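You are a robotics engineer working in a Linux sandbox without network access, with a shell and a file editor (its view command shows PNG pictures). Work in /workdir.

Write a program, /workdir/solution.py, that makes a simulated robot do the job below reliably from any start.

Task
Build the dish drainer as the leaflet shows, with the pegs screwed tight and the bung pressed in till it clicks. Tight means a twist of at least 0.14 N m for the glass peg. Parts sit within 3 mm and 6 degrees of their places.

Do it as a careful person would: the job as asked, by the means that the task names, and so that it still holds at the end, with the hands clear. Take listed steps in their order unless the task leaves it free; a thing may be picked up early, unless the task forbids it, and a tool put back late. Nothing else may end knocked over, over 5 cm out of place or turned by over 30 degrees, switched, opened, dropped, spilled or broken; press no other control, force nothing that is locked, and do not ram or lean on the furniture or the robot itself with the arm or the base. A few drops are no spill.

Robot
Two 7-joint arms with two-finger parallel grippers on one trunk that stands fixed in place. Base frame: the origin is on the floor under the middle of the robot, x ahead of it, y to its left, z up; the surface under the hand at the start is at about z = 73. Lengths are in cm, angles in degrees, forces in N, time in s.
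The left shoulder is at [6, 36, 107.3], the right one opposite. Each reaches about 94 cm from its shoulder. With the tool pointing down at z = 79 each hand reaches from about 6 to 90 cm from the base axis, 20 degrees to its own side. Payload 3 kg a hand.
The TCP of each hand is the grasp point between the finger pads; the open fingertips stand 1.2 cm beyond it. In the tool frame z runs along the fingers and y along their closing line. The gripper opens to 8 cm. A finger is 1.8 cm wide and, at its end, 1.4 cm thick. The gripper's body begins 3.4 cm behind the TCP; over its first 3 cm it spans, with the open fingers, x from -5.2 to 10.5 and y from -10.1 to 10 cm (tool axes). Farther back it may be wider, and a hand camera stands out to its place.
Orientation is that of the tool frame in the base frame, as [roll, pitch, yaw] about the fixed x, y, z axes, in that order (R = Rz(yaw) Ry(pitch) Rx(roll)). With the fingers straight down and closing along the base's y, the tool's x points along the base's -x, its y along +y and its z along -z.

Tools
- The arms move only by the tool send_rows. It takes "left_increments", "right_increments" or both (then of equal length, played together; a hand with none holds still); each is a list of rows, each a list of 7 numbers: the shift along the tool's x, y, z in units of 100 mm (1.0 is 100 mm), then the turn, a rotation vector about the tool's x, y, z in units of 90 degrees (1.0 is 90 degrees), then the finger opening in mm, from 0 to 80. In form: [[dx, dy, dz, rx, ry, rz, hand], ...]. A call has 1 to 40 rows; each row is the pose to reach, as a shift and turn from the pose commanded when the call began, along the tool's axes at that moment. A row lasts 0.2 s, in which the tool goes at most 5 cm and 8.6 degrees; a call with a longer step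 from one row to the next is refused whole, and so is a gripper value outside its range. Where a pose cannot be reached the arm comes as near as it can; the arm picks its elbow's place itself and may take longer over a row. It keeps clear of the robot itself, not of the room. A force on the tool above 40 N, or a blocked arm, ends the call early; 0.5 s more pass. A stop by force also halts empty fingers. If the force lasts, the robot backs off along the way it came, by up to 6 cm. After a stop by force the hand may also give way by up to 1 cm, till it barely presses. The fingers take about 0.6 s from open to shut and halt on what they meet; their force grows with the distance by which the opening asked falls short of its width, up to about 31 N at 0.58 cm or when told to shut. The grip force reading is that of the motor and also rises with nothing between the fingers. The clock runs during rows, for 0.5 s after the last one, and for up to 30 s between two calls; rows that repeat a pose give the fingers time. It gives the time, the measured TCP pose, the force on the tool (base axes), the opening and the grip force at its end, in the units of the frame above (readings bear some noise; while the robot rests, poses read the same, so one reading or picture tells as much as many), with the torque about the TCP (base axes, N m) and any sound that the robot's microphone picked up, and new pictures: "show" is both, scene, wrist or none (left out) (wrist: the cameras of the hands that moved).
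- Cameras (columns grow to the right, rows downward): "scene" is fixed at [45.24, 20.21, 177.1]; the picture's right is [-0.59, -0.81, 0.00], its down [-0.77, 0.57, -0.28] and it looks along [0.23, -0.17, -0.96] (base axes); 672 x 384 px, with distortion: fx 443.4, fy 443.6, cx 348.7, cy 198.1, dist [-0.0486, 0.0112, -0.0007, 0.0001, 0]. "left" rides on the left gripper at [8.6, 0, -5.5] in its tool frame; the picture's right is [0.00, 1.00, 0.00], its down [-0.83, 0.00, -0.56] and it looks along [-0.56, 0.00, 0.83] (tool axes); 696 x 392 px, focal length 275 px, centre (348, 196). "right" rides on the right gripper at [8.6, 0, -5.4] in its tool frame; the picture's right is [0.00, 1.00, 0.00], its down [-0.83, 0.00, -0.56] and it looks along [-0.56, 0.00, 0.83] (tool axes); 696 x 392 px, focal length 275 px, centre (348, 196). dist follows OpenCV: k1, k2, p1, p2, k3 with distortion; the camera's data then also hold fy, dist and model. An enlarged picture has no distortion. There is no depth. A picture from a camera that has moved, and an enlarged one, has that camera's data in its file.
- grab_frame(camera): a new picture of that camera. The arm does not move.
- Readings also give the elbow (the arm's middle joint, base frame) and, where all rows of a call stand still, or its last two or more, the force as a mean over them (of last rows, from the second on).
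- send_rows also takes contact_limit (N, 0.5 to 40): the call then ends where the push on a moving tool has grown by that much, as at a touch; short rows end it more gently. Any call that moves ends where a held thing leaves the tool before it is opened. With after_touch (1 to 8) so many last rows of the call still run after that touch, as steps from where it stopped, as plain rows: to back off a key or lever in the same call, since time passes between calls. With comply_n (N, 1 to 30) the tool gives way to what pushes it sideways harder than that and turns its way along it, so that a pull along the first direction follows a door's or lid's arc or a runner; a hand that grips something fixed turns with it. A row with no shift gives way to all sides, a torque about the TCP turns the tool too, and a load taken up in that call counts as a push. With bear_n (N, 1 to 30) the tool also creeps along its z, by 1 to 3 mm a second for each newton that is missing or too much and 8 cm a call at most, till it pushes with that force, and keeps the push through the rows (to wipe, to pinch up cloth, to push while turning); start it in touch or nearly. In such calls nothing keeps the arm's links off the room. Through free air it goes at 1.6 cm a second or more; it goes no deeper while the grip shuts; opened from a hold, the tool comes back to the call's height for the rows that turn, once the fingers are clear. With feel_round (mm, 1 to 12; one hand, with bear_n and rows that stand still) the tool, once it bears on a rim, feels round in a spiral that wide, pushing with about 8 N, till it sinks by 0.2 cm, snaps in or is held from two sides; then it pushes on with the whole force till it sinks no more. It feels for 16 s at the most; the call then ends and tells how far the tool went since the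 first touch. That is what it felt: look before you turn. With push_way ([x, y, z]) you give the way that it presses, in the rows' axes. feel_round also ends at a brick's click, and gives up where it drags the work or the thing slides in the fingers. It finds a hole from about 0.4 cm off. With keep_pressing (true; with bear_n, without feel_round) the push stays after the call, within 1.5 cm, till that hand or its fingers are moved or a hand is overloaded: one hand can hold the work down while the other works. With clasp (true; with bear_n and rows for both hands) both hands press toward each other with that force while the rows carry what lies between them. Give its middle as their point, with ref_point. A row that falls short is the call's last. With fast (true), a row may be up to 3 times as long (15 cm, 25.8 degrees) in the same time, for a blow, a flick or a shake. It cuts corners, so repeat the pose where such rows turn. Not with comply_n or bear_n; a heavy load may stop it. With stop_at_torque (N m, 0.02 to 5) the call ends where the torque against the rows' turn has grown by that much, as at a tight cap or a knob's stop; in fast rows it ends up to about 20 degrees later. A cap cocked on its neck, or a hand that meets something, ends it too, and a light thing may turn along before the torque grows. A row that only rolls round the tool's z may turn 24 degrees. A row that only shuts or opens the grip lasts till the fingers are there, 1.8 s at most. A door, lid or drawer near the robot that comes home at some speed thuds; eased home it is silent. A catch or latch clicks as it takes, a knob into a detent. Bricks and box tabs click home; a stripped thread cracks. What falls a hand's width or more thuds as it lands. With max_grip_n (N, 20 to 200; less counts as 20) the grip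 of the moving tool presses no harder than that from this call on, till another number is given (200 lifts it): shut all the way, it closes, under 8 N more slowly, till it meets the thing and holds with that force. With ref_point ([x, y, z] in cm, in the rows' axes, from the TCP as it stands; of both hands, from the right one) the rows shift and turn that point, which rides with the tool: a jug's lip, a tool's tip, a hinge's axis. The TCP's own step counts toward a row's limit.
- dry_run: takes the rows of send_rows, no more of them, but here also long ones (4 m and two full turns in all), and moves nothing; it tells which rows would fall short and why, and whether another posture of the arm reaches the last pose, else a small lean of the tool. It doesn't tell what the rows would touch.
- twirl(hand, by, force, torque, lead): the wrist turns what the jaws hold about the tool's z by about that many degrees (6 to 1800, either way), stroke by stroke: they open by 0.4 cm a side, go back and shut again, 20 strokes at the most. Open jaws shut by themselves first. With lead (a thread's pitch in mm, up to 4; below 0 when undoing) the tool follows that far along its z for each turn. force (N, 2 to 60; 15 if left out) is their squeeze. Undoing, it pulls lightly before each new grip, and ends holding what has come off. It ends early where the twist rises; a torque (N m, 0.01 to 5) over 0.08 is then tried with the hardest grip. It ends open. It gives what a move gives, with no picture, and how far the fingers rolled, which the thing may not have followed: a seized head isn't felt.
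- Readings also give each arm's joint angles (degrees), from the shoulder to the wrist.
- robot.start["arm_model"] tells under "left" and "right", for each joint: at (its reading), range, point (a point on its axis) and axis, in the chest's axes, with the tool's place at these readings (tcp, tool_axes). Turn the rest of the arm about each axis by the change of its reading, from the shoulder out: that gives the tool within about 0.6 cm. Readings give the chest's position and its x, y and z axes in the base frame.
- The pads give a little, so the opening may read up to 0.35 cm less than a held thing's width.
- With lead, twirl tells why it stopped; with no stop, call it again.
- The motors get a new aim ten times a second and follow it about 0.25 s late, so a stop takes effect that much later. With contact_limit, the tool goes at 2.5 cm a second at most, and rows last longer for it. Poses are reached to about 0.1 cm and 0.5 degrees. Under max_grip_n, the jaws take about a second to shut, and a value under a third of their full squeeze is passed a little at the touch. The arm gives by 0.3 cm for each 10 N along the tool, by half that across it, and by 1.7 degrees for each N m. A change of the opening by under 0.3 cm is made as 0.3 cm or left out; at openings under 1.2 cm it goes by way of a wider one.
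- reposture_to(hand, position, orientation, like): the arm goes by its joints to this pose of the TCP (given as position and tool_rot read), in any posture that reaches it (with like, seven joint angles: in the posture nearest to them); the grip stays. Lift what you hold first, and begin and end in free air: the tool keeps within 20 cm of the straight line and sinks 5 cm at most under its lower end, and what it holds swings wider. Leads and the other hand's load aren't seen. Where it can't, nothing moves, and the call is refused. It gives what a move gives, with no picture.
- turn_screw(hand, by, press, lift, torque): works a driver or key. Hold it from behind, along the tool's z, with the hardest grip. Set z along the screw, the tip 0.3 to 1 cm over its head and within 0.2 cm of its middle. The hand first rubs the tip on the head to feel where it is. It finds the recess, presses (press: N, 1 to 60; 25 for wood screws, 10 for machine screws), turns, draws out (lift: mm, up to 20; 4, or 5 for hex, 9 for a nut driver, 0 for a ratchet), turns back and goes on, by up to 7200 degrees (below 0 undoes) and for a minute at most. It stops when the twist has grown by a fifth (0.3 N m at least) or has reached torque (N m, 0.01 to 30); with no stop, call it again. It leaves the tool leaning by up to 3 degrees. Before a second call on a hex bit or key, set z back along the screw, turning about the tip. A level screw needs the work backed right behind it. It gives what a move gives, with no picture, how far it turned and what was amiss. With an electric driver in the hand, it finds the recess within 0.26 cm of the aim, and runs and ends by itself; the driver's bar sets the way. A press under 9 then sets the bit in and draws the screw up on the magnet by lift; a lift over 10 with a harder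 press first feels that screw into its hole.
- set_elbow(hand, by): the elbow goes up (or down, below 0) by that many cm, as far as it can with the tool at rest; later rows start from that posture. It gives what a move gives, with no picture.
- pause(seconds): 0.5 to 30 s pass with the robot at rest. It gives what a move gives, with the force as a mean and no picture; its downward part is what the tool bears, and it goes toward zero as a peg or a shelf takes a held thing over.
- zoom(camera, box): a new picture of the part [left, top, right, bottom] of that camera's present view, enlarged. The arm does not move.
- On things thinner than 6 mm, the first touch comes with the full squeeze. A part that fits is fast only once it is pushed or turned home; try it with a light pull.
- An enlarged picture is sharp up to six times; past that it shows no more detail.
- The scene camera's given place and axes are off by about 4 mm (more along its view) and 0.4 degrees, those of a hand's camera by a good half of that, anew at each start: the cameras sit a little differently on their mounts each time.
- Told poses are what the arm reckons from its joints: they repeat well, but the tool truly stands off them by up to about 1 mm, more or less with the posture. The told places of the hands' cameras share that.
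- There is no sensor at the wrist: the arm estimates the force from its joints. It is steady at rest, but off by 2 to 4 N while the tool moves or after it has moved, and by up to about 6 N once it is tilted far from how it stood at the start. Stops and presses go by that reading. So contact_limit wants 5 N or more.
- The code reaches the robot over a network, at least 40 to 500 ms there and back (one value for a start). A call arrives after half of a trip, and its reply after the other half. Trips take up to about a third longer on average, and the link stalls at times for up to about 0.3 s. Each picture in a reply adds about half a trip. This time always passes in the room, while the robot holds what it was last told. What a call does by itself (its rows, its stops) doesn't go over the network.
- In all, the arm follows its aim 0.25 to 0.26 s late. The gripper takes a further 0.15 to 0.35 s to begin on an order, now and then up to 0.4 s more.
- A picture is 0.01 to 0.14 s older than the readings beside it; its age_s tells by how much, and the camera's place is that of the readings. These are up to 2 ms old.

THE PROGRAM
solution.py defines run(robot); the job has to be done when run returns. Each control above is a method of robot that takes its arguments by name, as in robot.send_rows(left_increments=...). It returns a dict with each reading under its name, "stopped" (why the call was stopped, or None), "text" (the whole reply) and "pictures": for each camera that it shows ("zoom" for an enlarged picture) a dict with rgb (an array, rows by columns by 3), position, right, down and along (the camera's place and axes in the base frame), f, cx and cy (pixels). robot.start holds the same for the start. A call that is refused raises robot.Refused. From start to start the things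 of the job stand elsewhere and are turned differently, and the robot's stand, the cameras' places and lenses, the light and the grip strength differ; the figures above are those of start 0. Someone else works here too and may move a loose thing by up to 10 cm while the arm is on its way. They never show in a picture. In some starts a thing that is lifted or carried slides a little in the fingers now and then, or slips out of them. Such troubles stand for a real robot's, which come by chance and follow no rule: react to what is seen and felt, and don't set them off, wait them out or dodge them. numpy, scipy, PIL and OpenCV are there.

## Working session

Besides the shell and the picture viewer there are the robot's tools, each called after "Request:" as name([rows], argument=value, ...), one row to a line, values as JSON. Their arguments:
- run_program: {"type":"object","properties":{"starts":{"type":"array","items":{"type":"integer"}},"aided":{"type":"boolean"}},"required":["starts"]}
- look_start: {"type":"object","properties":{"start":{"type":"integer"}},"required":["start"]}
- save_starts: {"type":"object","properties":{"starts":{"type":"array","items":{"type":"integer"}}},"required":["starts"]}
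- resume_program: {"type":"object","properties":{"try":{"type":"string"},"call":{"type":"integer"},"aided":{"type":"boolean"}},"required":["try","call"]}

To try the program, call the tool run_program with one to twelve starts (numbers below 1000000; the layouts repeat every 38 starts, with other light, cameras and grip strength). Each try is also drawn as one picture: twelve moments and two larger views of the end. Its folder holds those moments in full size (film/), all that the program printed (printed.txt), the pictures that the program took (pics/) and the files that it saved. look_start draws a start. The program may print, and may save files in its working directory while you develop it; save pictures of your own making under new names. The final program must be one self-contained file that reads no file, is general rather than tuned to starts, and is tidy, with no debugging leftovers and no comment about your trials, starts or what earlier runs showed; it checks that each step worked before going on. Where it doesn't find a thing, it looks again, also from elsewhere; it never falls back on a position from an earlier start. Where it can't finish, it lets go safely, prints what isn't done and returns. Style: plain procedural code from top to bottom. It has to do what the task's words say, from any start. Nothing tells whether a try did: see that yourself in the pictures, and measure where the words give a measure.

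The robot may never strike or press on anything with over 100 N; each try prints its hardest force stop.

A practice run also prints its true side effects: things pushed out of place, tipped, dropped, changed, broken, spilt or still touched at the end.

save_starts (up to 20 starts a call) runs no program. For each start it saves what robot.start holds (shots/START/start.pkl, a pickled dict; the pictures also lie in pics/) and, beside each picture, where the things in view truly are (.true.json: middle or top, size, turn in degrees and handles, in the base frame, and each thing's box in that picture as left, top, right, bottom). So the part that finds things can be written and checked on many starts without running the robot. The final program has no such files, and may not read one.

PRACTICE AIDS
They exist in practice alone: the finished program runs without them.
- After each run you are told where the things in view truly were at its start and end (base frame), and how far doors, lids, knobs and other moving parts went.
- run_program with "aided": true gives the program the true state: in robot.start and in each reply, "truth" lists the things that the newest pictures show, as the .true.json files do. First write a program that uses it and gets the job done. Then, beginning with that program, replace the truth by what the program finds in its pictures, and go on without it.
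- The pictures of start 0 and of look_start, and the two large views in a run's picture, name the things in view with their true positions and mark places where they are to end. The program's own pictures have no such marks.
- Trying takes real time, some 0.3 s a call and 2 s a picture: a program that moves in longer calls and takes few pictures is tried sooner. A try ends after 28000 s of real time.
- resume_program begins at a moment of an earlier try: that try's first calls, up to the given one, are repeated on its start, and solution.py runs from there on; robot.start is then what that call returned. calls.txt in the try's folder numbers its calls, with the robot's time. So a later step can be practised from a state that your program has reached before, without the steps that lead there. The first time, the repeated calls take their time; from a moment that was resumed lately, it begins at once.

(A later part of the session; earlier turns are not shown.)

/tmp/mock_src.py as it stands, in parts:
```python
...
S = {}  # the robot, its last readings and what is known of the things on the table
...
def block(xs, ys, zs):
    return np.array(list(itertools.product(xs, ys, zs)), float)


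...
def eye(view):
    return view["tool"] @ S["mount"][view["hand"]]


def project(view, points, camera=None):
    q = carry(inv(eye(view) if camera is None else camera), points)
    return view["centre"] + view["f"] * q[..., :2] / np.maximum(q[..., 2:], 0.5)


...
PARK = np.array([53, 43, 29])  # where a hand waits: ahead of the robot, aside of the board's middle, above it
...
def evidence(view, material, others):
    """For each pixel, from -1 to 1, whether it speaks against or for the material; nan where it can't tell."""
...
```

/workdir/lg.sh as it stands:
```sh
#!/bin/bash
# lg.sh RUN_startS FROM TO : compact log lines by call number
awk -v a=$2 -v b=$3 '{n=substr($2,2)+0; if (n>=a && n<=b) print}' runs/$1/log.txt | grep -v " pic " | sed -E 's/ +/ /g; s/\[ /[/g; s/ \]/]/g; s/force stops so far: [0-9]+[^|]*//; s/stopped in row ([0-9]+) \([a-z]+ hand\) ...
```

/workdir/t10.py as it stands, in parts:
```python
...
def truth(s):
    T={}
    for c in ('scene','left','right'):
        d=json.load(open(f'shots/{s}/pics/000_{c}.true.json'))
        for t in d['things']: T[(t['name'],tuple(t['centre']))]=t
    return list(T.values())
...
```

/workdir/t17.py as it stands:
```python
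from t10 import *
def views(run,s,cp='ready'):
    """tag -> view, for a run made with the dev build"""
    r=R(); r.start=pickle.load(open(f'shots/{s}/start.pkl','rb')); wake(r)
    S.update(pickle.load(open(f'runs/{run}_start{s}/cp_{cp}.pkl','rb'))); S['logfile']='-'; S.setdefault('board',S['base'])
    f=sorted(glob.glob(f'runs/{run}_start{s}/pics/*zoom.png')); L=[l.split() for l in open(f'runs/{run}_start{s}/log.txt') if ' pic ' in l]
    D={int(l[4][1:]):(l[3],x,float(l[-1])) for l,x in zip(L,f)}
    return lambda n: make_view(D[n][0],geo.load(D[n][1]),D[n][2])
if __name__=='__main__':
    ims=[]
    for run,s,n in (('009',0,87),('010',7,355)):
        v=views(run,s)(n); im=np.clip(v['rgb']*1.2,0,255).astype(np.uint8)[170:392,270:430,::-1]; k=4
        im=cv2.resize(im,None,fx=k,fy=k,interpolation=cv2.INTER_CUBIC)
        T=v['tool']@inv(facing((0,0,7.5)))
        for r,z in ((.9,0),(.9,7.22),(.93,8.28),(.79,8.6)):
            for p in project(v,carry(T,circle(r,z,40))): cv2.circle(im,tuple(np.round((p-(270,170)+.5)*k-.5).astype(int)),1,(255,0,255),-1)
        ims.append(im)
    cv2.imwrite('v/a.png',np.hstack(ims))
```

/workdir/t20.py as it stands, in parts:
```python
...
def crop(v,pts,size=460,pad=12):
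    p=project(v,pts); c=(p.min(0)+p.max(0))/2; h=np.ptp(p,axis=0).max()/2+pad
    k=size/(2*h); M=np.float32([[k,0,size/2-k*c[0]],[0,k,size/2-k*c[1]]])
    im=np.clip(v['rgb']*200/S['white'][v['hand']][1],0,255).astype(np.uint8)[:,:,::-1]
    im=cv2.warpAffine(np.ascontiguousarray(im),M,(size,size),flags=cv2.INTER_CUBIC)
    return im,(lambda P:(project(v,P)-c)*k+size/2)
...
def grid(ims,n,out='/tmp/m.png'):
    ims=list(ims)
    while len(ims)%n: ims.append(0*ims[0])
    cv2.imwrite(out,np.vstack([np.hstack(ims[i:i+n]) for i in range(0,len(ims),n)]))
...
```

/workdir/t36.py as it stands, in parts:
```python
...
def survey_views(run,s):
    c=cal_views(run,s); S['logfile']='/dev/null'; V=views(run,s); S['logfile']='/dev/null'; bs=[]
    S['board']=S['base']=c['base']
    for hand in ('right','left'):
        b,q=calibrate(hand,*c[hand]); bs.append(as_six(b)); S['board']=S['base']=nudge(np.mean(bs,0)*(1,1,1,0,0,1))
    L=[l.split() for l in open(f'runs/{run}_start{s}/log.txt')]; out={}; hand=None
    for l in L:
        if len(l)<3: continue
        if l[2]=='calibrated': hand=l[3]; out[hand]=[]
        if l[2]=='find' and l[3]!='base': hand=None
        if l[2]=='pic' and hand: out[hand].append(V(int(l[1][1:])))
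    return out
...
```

```bash
cd /workdir; sed -n 140,247p src/20_vision.py; cat t20.py | head -40; cat > t43.py <<'E'
from t17 import *
def show(run,s,calls,mat='dark',cp='ready',out='/tmp/m.png'):
    V=views(run,s,cp); rows=[]
    for n in calls:
        v=V(n); im=np.clip(v['rgb']*190/S['white'][v['hand']][1],0,255).astype(np.uint8)[:,:,::-1]
        e=evidence(v,mat,[]); m=np.nan_to_num(e)
        rows.append(np.hstack([im,np.dstack([np.isnan(e)*255,np.clip(m,0,1)*255,np.clip(-m,0,1)*120]).astype(np.uint8)]))
    cv2.imwrite(out,np.vstack(rows))
if __name__=='__main__': show(sys.argv[1],int(sys.argv[2]),[int(x) for x in sys.argv[3:]])
E
python3 t43.py 017 4 34 36 38
```

```text
            middle = project(view, carry(T, rim.mean(0)))
            groups.append(walk(view, T, rim, np.roll(rim, -1, 0), middle, 4.0) + (material,))
    visible = []
    for points, normals, material in groups:
        if len(points):
            world = carry(T, points)
            pixels = project(view, world)
            keep = (sample(hidden, pixels, 1) == 0) & (carry(inv(eye(view)), world)[:, 2] > 2)
            keep &= np.all((pixels > 5) & (pixels < np.array(hidden.shape[::-1]) - 6), axis=1)
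            if material == "white":  # it shows against the board, not against the table
                behind = carry(inv(S["board"]), on_level(view, pixels + 4 * normals, S["board"][2, 3]))
                keep &= np.all((behind > BOARD.min(0))[:, :2] & (behind < BOARD.max(0))[:, :2], axis=1)
            if keep.any():
                visible.append((points[keep], normals[keep], material))
    return visible


def find_edges(view, pixels, normals, material, reach):
    """Offsets along the normals to the edge that has the material on its inner side; nan where there is none."""
    steps = np.arange(-reach - 3, reach + 3.01, 0.5)
    across = normals @ np.array([[0, 1], [-1, 0]])
    grid = (pixels[:, None, None] + steps[:, None, None] * normals[:, None, None]
            + np.array([-1.5, 0, 1.5])[:, None] * across[:, None, None])
    colours = sample(view["rgb"], np.clip(grid, 0, np.array(view["rgb"].shape[1::-1]) - 1)).mean(2)
    inner, outer = colours[:, :-12], colours[:, 12:]
    rise = np.sum((colours[:, 8:-4] - colours[:, 4:-8]) * unit(outer - inner), -1)
    brighter = np.log((outer.sum(-1) + 9) / (inner.sum(-1) + 9))
    if material == "hole":
        gate = np.clip(brighter / 0.15, 0, 1)
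    elif material == "dark":
        gate = np.clip(brighter / 0.15, 0, 1) * likeness(view["hand"], inner, "dark")
    elif material == "white":
        gate = np.clip(-brighter / 0.15, 0, 1) * likeness(view["hand"], inner, "white")
    elif material == "crease":
        gate = 1.0
    elif material == "pale":
        gate = likeness(view["hand"], inner, "white")
    else:
        gate = likeness(view["hand"], inner, material) * (1 - 0.8 * likeness(view["hand"], outer, material))
    strength = rise * gate / S["white"][view["hand"]][1]
    rows = np.arange(len(pixels))
    best = np.argmax(strength * np.exp(-0.5 * (steps[6:-6] / reach) ** 2), axis=1)
    found = strength[rows, best] > 0.03
    for _ in range(3):
        best = np.clip(best, 1, rise.shape[1] - 2)
        best = best - 1 + np.argmax([rise[rows, best - 1], rise[rows, best], rise[rows, best + 1]], axis=0)
    found &= (best > 0) & (best < rise.shape[1] - 1)
    best = np.clip(best, 1, rise.shape[1] - 2)
    low, peak, high = rise[rows, best - 1], rise[rows, best], rise[rows, best + 1]
    vertex = np.clip(0.5 * (high - low) / np.maximum(2 * peak - low - high, 1e-6), -1, 1)
    return np.where(found, steps[6:-6][best] + 0.5 * vertex, np.nan)


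def match(view, groups, T, reach):
    """Pairs outline points with edges: (points, normals, the edges' places along the normals)."""
    points, normals, places = [np.zeros((0, 3))], [np.zeros((0, 2))], [np.zeros(0)]
    for p, n, material in groups:
        pixels = project(view, carry(T, p))
        points.append(p)
        normals.append(n)
        places.append(np.sum(pixels * n, 1) + find_edges(view, pixels, n, material, reach))
    return np.vstack(points), np.vstack(normals), np.concatenate(places)


def misses(view, pairs, T, camera=None):
    points, normals, places = pairs
    return np.sum(project(view, carry(T, points), camera) * normals, 1) - places


def solve(errors, x, spread, scale):
    """Robust least squares on pixel errors, with x drawn toward zero by its spread."""
    for _ in range(3):
        r = errors(x)
        seen = np.isfinite(r)
        J = np.stack([(errors(x + 1e-3 * e) - r)[seen] / 1e-3 for e in np.eye(len(x))], 1)
        weights = 1 / (1 + (r[seen] / scale) ** 2) ** 2
        x = x - np.linalg.solve(J.T * weights @ J + np.diag(spread ** -2.0),
                                J.T @ (weights * r[seen]) + x / spread ** 2)
    return x


def fit(shape, T, views, spread, play=0.5, pivot=None, others=()):
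    """Moves the pose T, by about `play` at most, till the shape's edges lie on those in the views.

    `spread` is how far it may shift along and turn about the axes of `pivot`. Returns the pose and the
    share of the outline that found its edge."""
    pivot = shift(*T[:3, 3]) if pivot is None else pivot
    spread = np.maximum(spread, 1e-4)
    hidden = [hidden_mask(view, others) for view in views]

    def posed(x):
        return pivot @ nudge(x) @ inv(pivot) @ T

    def errors(x):
        return np.concatenate([misses(view, p, posed(x)) for view, p in zip(views, pairs)])

    x = np.zeros(6)
    scale = np.mean([view["f"] / np.linalg.norm(eye(view)[:3, 3] - pivot[:3, 3]) for view in views])
    for share in (1.0, 1.0, 0.5, 0.25, 0.0, 0.0):
        reach = round(max(3, max(share * play, 0.08) * scale))
        pairs = [match(view, outline(view, shape, posed(x), mask), posed(x), reach)
                 for view, mask in zip(views, hidden)]
        x = solve(errors, x, spread, 0.5 * reach)
    last = errors(x)
    for view, p in zip(views, pairs): draw(view, p, posed(x))  # dbg
    return posed(x), np.sum(np.abs(last) < max(1.2, 0.065 * scale)) / max(len(last), 15)


from t17 import *
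def crop(v,pts,size=460,pad=12):
    p=project(v,pts); c=(p.min(0)+p.max(0))/2; h=np.ptp(p,axis=0).max()/2+pad
    k=size/(2*h); M=np.float32([[k,0,size/2-k*c[0]],[0,k,size/2-k*c[1]]])
    im=np.clip(v['rgb']*200/S['white'][v['hand']][1],0,255).astype(np.uint8)[:,:,::-1]
    im=cv2.warpAffine(np.ascontiguousarray(im),M,(size,size),flags=cv2.INTER_CUBIC)
    return im,(lambda P:(project(v,P)-c)*k+size/2)
def dots(im,P,col=(255,0,255)):
    for p in P: cv2.circle(im,tuple(np.round(p).astype(int)),1,col,-1)
def grid(ims,n,out='/tmp/m.png'):
    ims=list(ims)
    while len(ims)%n: ims.append(0*ims[0])
    cv2.imwrite(out,np.vstack([np.hstack(ims[i:i+n]) for i in range(0,len(ims),n)]))
if __name__=='__main__':
    ims=[]
    for s,ns,c in ((13,(180,182,184,199,201,203),None),):
        V=views('011',s)
        print([l.split()[1] for l in open(f'runs/011_start{s}/log.txt') if ' pic ' in l and 170<int(l.split()[1][1:])<245])
        for n in ns:
            v=V(n); c=np.array([81.6,-38.3,74.1]) if n<190 else np.array([45.28,-3.87,74.1])
            im,f=crop(v,c+block((-1.2,1.2),(-1.2,1.2),(-1.1,1.1))); ims.append(im)
    grid(ims,3)
```

View /tmp/m.png

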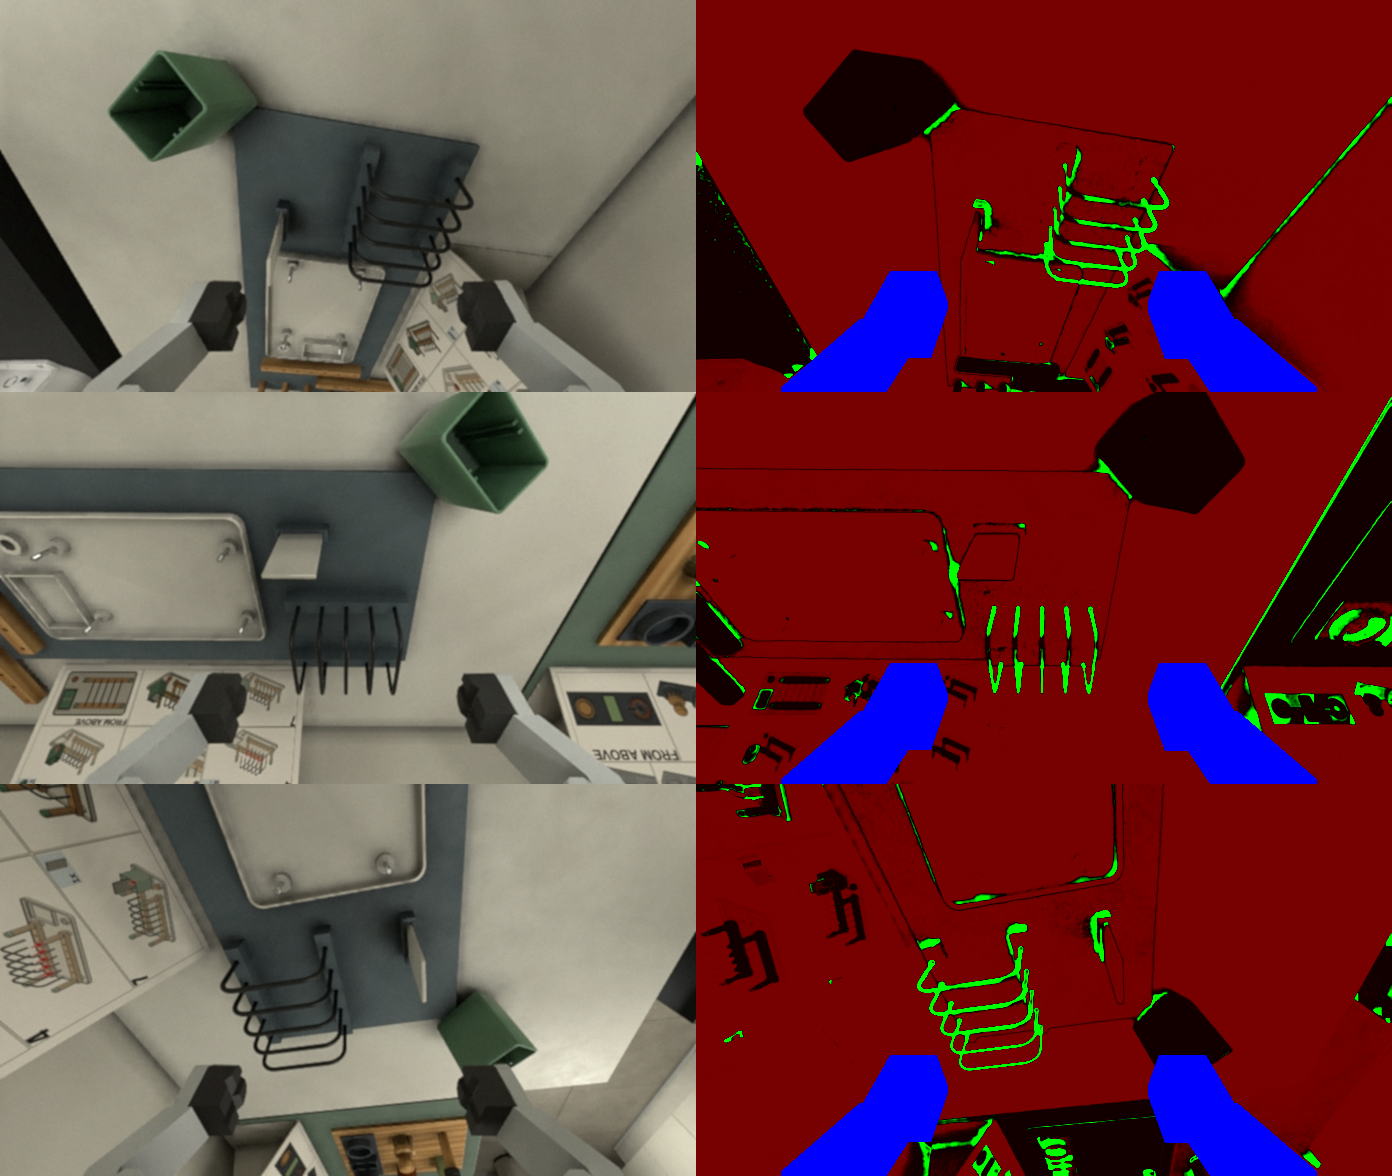

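```bash
cd /workdir; cat > t44.py <<'E'
from t20 import *
import re
def truths(s,run='017'):
    return {n:t for n,t in map(json.loads,open(f'runs/{run}_start{s}/truth.txt'))}
CASES=[(0,'hoop',(61.2,20.8,74.3),272),(2,'hoop',(81.4,30.9,75.6),253),(3,'hoop',(74.5,39,80.3),244),(4,'hoop',(68.9,11.4,76.5),261),(8,'hoop',(74.6,28.5,74.3),284),
(13,'hoop',(78.3,40.5,73.8),262),(13,'hoop',(71.5,34.9,75.7),234),(15,'hoop',(88.4,18.6,75.6),316),(19,'hoop',(82.3,21.7,76.6),329),(19,'hoop',(81.8,22.2,76),363),
(0,'divider',(64.2,26.6,75.8),464),(2,'divider',(72.3,31.9,74.2),740),(9,'peg',(59.9,-11.6,73.9),139),(13,'peg',(69.4,9.3,75.5),211),(2,'hoop',(84.5,28.3,78.8),318)]
def pics(s,run='017'): return [int(l.split()[4][1:]) for l in open(f'runs/{run}_start{s}/log.txt') if ' pic ' in l]
if __name__=='__main__':
    ims=[]
    for s,k,c,n0 in CASES:
        V=views('017',s); c=np.array(c); best=None
        for n in [n for n in pics(s) if n0<n<n0+32]:
            v=V(n); p=project(v,c)
            if 60<p[0]<636 and 50<p[1]<300:
                sc=v['f']/np.linalg.norm(eye(v)[:3,3]-c)
                if best is None or sc>best[0]: best=(sc,v,n)
        im,f=crop(best[1],c+block((-7,7),(-7,7),(0,)),300,0); cv2.putText(im,f'{s} {k} #{best[2]}',(4,16),0,.55,(0,0,255),2); ims.append(im)
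    grid(ims,5)
E
python3 t44.py
```

```text
(no output)
```

View /tmp/m.png

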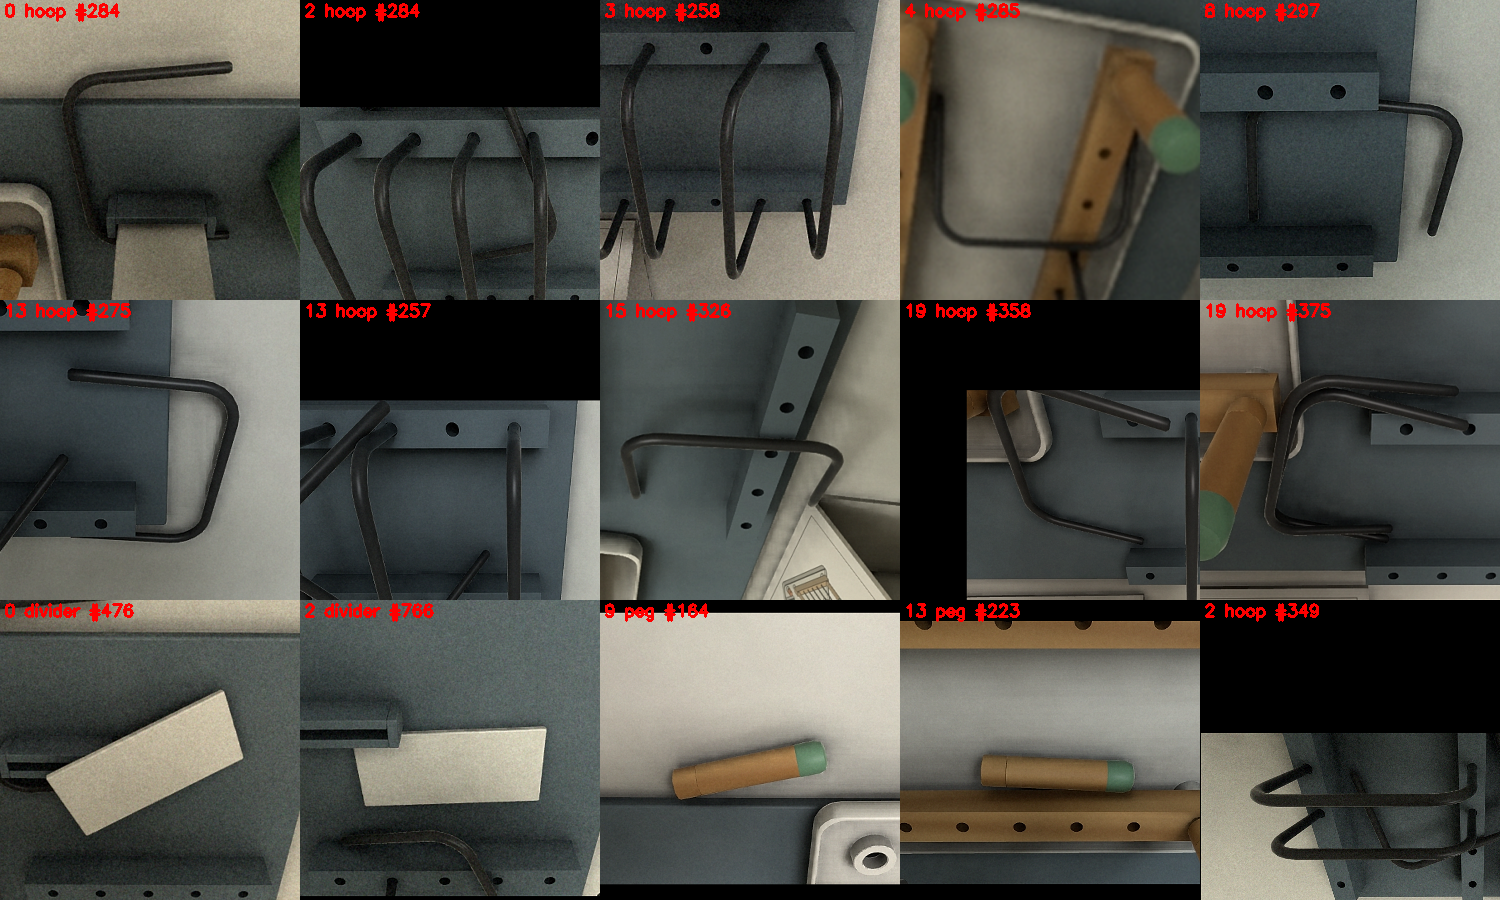

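```bash
cd /workdir
./lg.sh 017_start2 315 318 150; echo; ./lg.sh 017_start4 386 389 150; echo; ./lg.sh 017_start13 209 211 150; echo; ./lg.sh 017_start19 146 149 150;echo; ./lg.sh 017_start19 233 236 150; grep -v "pic \| [lr] [0-9]* \[" runs/017_start2/log.txt | awk '{n=substr($2,2)+0; if(n>=318 && n<=556) print}' | grep -v "base q\|socket\|in hand\|insert\|CHECK" | cut -d' ' -f2- | sed 's/  */ /g' | cut -c1-110 | head -50
```

```text
691.2 #315 l 2 [84.02 31.66 86.06] y-0 t7 e [0 0.08 0.07] [0.2 0.1 0.1] F [-0.5 -0.4 -0.5] w 2.04 
693.5 #316 l 7 [84.39 31.58 83.02] y0 t8 e [-0.02 0 0] [-0.2 -0.1 0] F [-0.4 -0.1 0.3] w 2.04 contact=8 
694.9 #317 l 1 [84.39 31.58 83.03] y0 t8 e [0 0 0.01] [0 0 0] F [-0.3 0 0.3] w 0.48 
696.6 #318 l 4 [84.39 31.56 85.97] y0 t8 e [0 -0.02 -0.06] [0 0 0] F [-0.9 -1.5 -1.5] w 0.0 stopped in row 4 (left hand): the held thing left the tool
696.6 #318 LOST hoop stopped in row 4 (left hand): the held thing left the tool; the commanded pose is now the measured one

750.7 #386 l 7 [51.47 44.56 81.49] y22 t7 e [0.03 0.06 -0.02] [0 0 0.3] F [0.4 0.8 2.6] w 7.15 contact=8 
752.5 #387 l 1 [51.48 44.59 81.47] y22 t7 e [0.01 0.03 -0.02] [0.1 0 -0] F [-0.2 0.6 2.6] w 5.58 
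753.9 #388 l 4 [51.37 44.55 84.49] y22 t7 e [-0.11 -0.04 0.02] [-0.1 0.1 0] F [-0.5 -0.1 -1.] w 5.58 
756.9 #389 l 26 [55.91 31.24 96.67] y-30 t3 e [-9.64 28.06 0.02] [-1.5 6.1 107.2] F [0 1.6 1.6] w 0.0 heard: thud | stopped in row 12 (left hand): the
756.9 #389 LOST holder stopped in row 12 (left hand): the held thing left the tool; the commanded pose is now the measured one

394.9 #209 r 1 [61.07 18.01 86.65] y45 t0 e [0.14 0.14 0.3] [0.3 -0.1 0.1] F [2. 2. 13.9] w 1.57 
396.4 #210 r 10 [61.12 18.17 86.57] y45 t0 e [0.05 0.16 1.42] [0.3 -0.3 -0] F [0.3 -0.4 1.3] w 1.59 contact=7 TOUCH 5
396.4 #210 insert peg short 1.02 of 0.5
398.7 #211 r 24 [60.72 18.09 86.11] y45 t0 e [-0.3 0.07 -0.46] [-0.2 0.2 0.1] F [-0.1 0.1 0] w 0.0 bear_n=6 stopped in row 9 (right hand): the held th
398.7 #211 insert wiggled short 0.56
398.7 #211 insert peg short 0.56 of 0.5
398.7 #211 LOST peg stopped in row 9 (right hand): the held thing left the tool; the commanded pose is now the measured one

292.9 #146 r 2 [55.44 11.74 83.41] y43 t0 e [0.01 0.01 0.07] [-0.1 0 -0.2] F [0.7 -0.7 -0.8] w 3.2 
295.1 #147 r 7 [55.44 11.74 80.31] y44 t0 e [0.03 0.02 -0.03] [0.4 0.1 0.2] F [0.5 -0.4 -0.5] w 3.2 contact=8 
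296.8 #148 r 1 [55.45 11.7 80.28] y44 t0 e [0.01 -0.04 -0.03] [0 0 -0.1] F [0.4 -0.4 -0.5] w 1.77 
298.6 #149 r 4 [55.45 11.73 83.3] y44 t0 e [0 0.03 0.02] [-0.4 0.1 0] F [0.2 0.6 -1.6] w 0.0 stopped in row 4 (right hand): the held thing left the to
298.6 #149 LOST peg stopped in row 4 (right hand): the held thing left the tool; the commanded pose is now the measured one

513.2 #233 r 2 [83.31 -29.88 84.64] y5 t0 e [0.03 0.13 0.14] [0.3 0 0] F [-1.9 0.2 -0.7] w 3.2 
515.4 #234 r 7 [83.33 -29.91 81.47] y5 t0 e [0.05 0.1 -0.03] [-0.2 -0.1 0.1] F [0.9 0 -0.9] w 3.2 contact=8 
516.8 #235 r 1 [83.29 -29.98 81.45] y5 t0 e [-0.04 -0.07 -0.02] [0.1 0.1 -0] F [2.1 -0.6 -1.3] w 1.77 
518.4 #236 r 4 [83.28 -29.99 84.43] y5 t0 e [-0.01 -0.01 -0.02] [0 -0.1 0] F [1.1 0.2 -2.3] w 0.0 stopped in row 4 (right hand): the held thing left t
518.4 #236 LOST peg stopped in row 4 (right hand): the held thing left the tool; the commanded pose is now the measured one
#318 LOST hoop stopped in row 4 (left hand): the held thing left the tool; the commanded pose is now the measu
#325 find hoop 0.93 [84.44 31.26 78.75] [ 0. -0. 1.] yaw -0.3
#325 find hoop 0.70
#331 find hoop 1.10 [84.44 31.43 78.77] [ 0. -0.04 1. ] yaw 180.0
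#331 leg hoop left 5.2 True [84.31 25.11 83.04 -0.02 -7.5 0. -0.13] [72.2 6.84 84.66 0.04 -7.5 0. 0.34]
#333 take hoop left q0.88 [ 0.04 0.07 -0.01 0.07 0.06 0.08] [84.39 25.18 74.49]
#347 in place hoop q0.97 [-0.01 -0.01 0.02 0.12 -0.1 0.06]
#347 STEP 8 hoop True
#347 leg hoop left 19.8 True [78.94 31.89 80.29 -5.15 0.2 0. 89.98] [ 77.73 9.56 81.85 7.5 0.05 -0. -89.64]
#349 take hoop left q0.87 [ 0.05 -0.02 -0.03 -0.02 -0.1 0.09] [84.37 31.62 74.49]
#360 find hoop 1.07 [84.42 31.24 78.72] [ 0. -0. 1.] yaw 179.7
#360 find hoop 0.70
#366 find hoop 1.14 [84.42 31.41 78.81] [ 0. -0.05 1. ] yaw -0.0
#366 leg hoop left 20.0 True [78.93 31.9 80.63 -4.92 0.21 0. 89.99] [ 77.73 9.53 82.14 7.5 0.05 -0. -89.64]
#368 take hoop left q0.87 [-0.06 0.01 -0.05 0.07 0.23 0.16] [84.35 31.62 74.51]
#379 find hoop 1.01 [84.35 31.25 78.77] [-0. -0. 1.] yaw -0.2
#379 find hoop 0.70
#385 find hoop 1.02 [84.36 31.24 78.78] [ 0. -0. 1.] yaw 179.9
#385 leg hoop left 19.9 True [78.87 31.82 80.56 -7.5 0.02 0. 89.86] [ 77.73 9.53 82.14 7.5 0.05 -0. -89.64]
#387 take hoop left q0.75 [ 0.07 -0.13 -0.05 -0.62 -0.45 0.53] [84.29 31.37 74.47]
#398 find hoop 0.99 [84.44 31.24 78.75] [-0. -0. 1.] yaw -0.5
#398 find hoop 0.70
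#404 find hoop 1.12 [84.43 31.41 78.79] [ 0. -0.05 1. ] yaw -180.0
#404 leg hoop left 20.4 True [ 78.94 32.15 80.73 -4.9 0.16 0. -89.95] [ 66.73 10.85 82.26 -7.5 -0.05 0. -89.64
#407 take hoop left q0.87 [ 0. 0.11 0. 0.13 -0.02 -0.19] [84.42 31.5 74.53]
#418 find hoop 0.96 [84.44 31.23 78.78] [-0. -0. 1.] yaw 179.7
#418 find hoop 0.95 [63.1 9.7 78.58] [-0. 0. 1.] yaw -89.7
#424 find hoop 1.16 [84.43 31.4 78.78] [ 0. -0.05 1. ] yaw 179.9
#424 leg hoop left 4.6 True [ 63.1 9.7 82.85 -0. -0. 0. -89.74] [72.23 10.05 84.64 0. -0. 0. 0.36]
#427 take hoop left q0.64 [ 0. -0.14 0.01 0.11 0.04 -0.09] [62.96 9.7 74.33]
#432 leg hoop left 20.0 True [78.94 31.89 80.59 -4.9 0.13 0. 89.93] [ 77.73 9.53 82.14 7.5 0.05 -0. -89.64]
#436 take hoop left q0.87 [ 0.04 -0.04 -0.04 -0.11 -0.2 0.18] [84.38 31.63 74.48]
#447 find hoop 1.02 [84.42 31.24 78.74] [ 0. -0. 1.] yaw -0.2
#447 find hoop 0.70
#453 find hoop 1.09 [84.46 31.25 78.8 ] [ 0. -0. 1.] yaw -0.2
#453 leg hoop left 19.9 True [78.97 31.83 80.57 -7.5 0.03 0. 89.79] [ 77.73 9.53 82.14 7.5 0.05 -0. -89.64]
#455 take hoop left q0.73 [-0.1 0.07 -0.06 0.41 0.39 0.53] [84.37 31.32 74.47]
#466 find hoop 1.01 [84.45 31.25 78.73] [ 0. -0. 1.] yaw -0.1
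#466 find hoop 0.70
#472 find hoop 1.18 [84.44 31.41 78.78] [ 0. -0.05 1. ] yaw -0.1
#472 leg hoop left 20.0 True [78.95 31.89 80.6 -4.87 0.21 0. 89.93] [ 77.73 9.53 82.14 7.5 0.05 -0. -89.64]
#474 take hoop left q0.88 [-0.03 0.04 -0.04 0.07 0.13 0.2 ] [84.39 31.64 74.48]
#485 find hoop 0.95 [84.45 31.23 78.74] [ 0. -0. 1.] yaw -0.4
#485 find hoop 0.70
#491 find hoop 1.14 [84.46 31.24 78.77] [ 0. -0. 1.] yaw -0.3
#491 leg hoop left 19.9 True [78.97 31.83 80.54 -7.5 0.03 0. 89.75] [ 77.73 9.53 82.14 7.5 0.05 -0. -89.64]
#493 take hoop left q0.74 [-0.08 0.06 -0.05 0.39 0.44 0.57] [84.38 31.3 74.46]
#504 find hoop 0.99 [84.42 31.24 78.76] [-0. -0. 1.] yaw -0.3
#504 find hoop 0.70
#510 find hoop 1.17 [84.44 31.41 78.77] [ 0. -0.04 1. ] yaw -0.1
```

```bash
cd /workdir && ls && wc -l src/*.py
```

```text
build.py
e1.py
e10.py
e11.py
e12.py
e2.py
e3.py
e4.py
e5.py
e6.py
e7.py
e8.py
e9.py
ed.py
efull.py
ev.sh
geo.py
lg.sh
lib0.py
lib1.py
mock.py
mont.py
pics
runs
shots
solution.py
src
start0
t1.py
t10.py
t11.py
t12.py
t13.py
t14.py
t15.py
t16.py
t17.py
t18.py
t19.py
t2.py
t20.py
t21.py
t22.py
t23.py
t24.py
t25.py
t26.py
t27.py
t28.py
t29.py
t3.py
t30.py
t31.py
t32.py
t33.py
t34.py
t35.py
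t36.py
t37.py
t38.py
t39.py
t4.py
t40.py
t41.py
t42.py
t43.py
t44.py
t5.py
t6.py
t7.py
t8.py
t9.py
v
   94 src/10_head.py
  120 src/15_parts.py
  247 src/20_vision.py
  133 src/30_motion.py
  113 src/35_room.py
  137 src/40_look.py
  248 src/45_find.py
   98 src/50_plan.py
  145 src/60_handle.py
  332 src/70_fit.py
   48 src/80_run.py
   18 src/90_dbg.py
    6 src/91_dev.py
 1739 total
```

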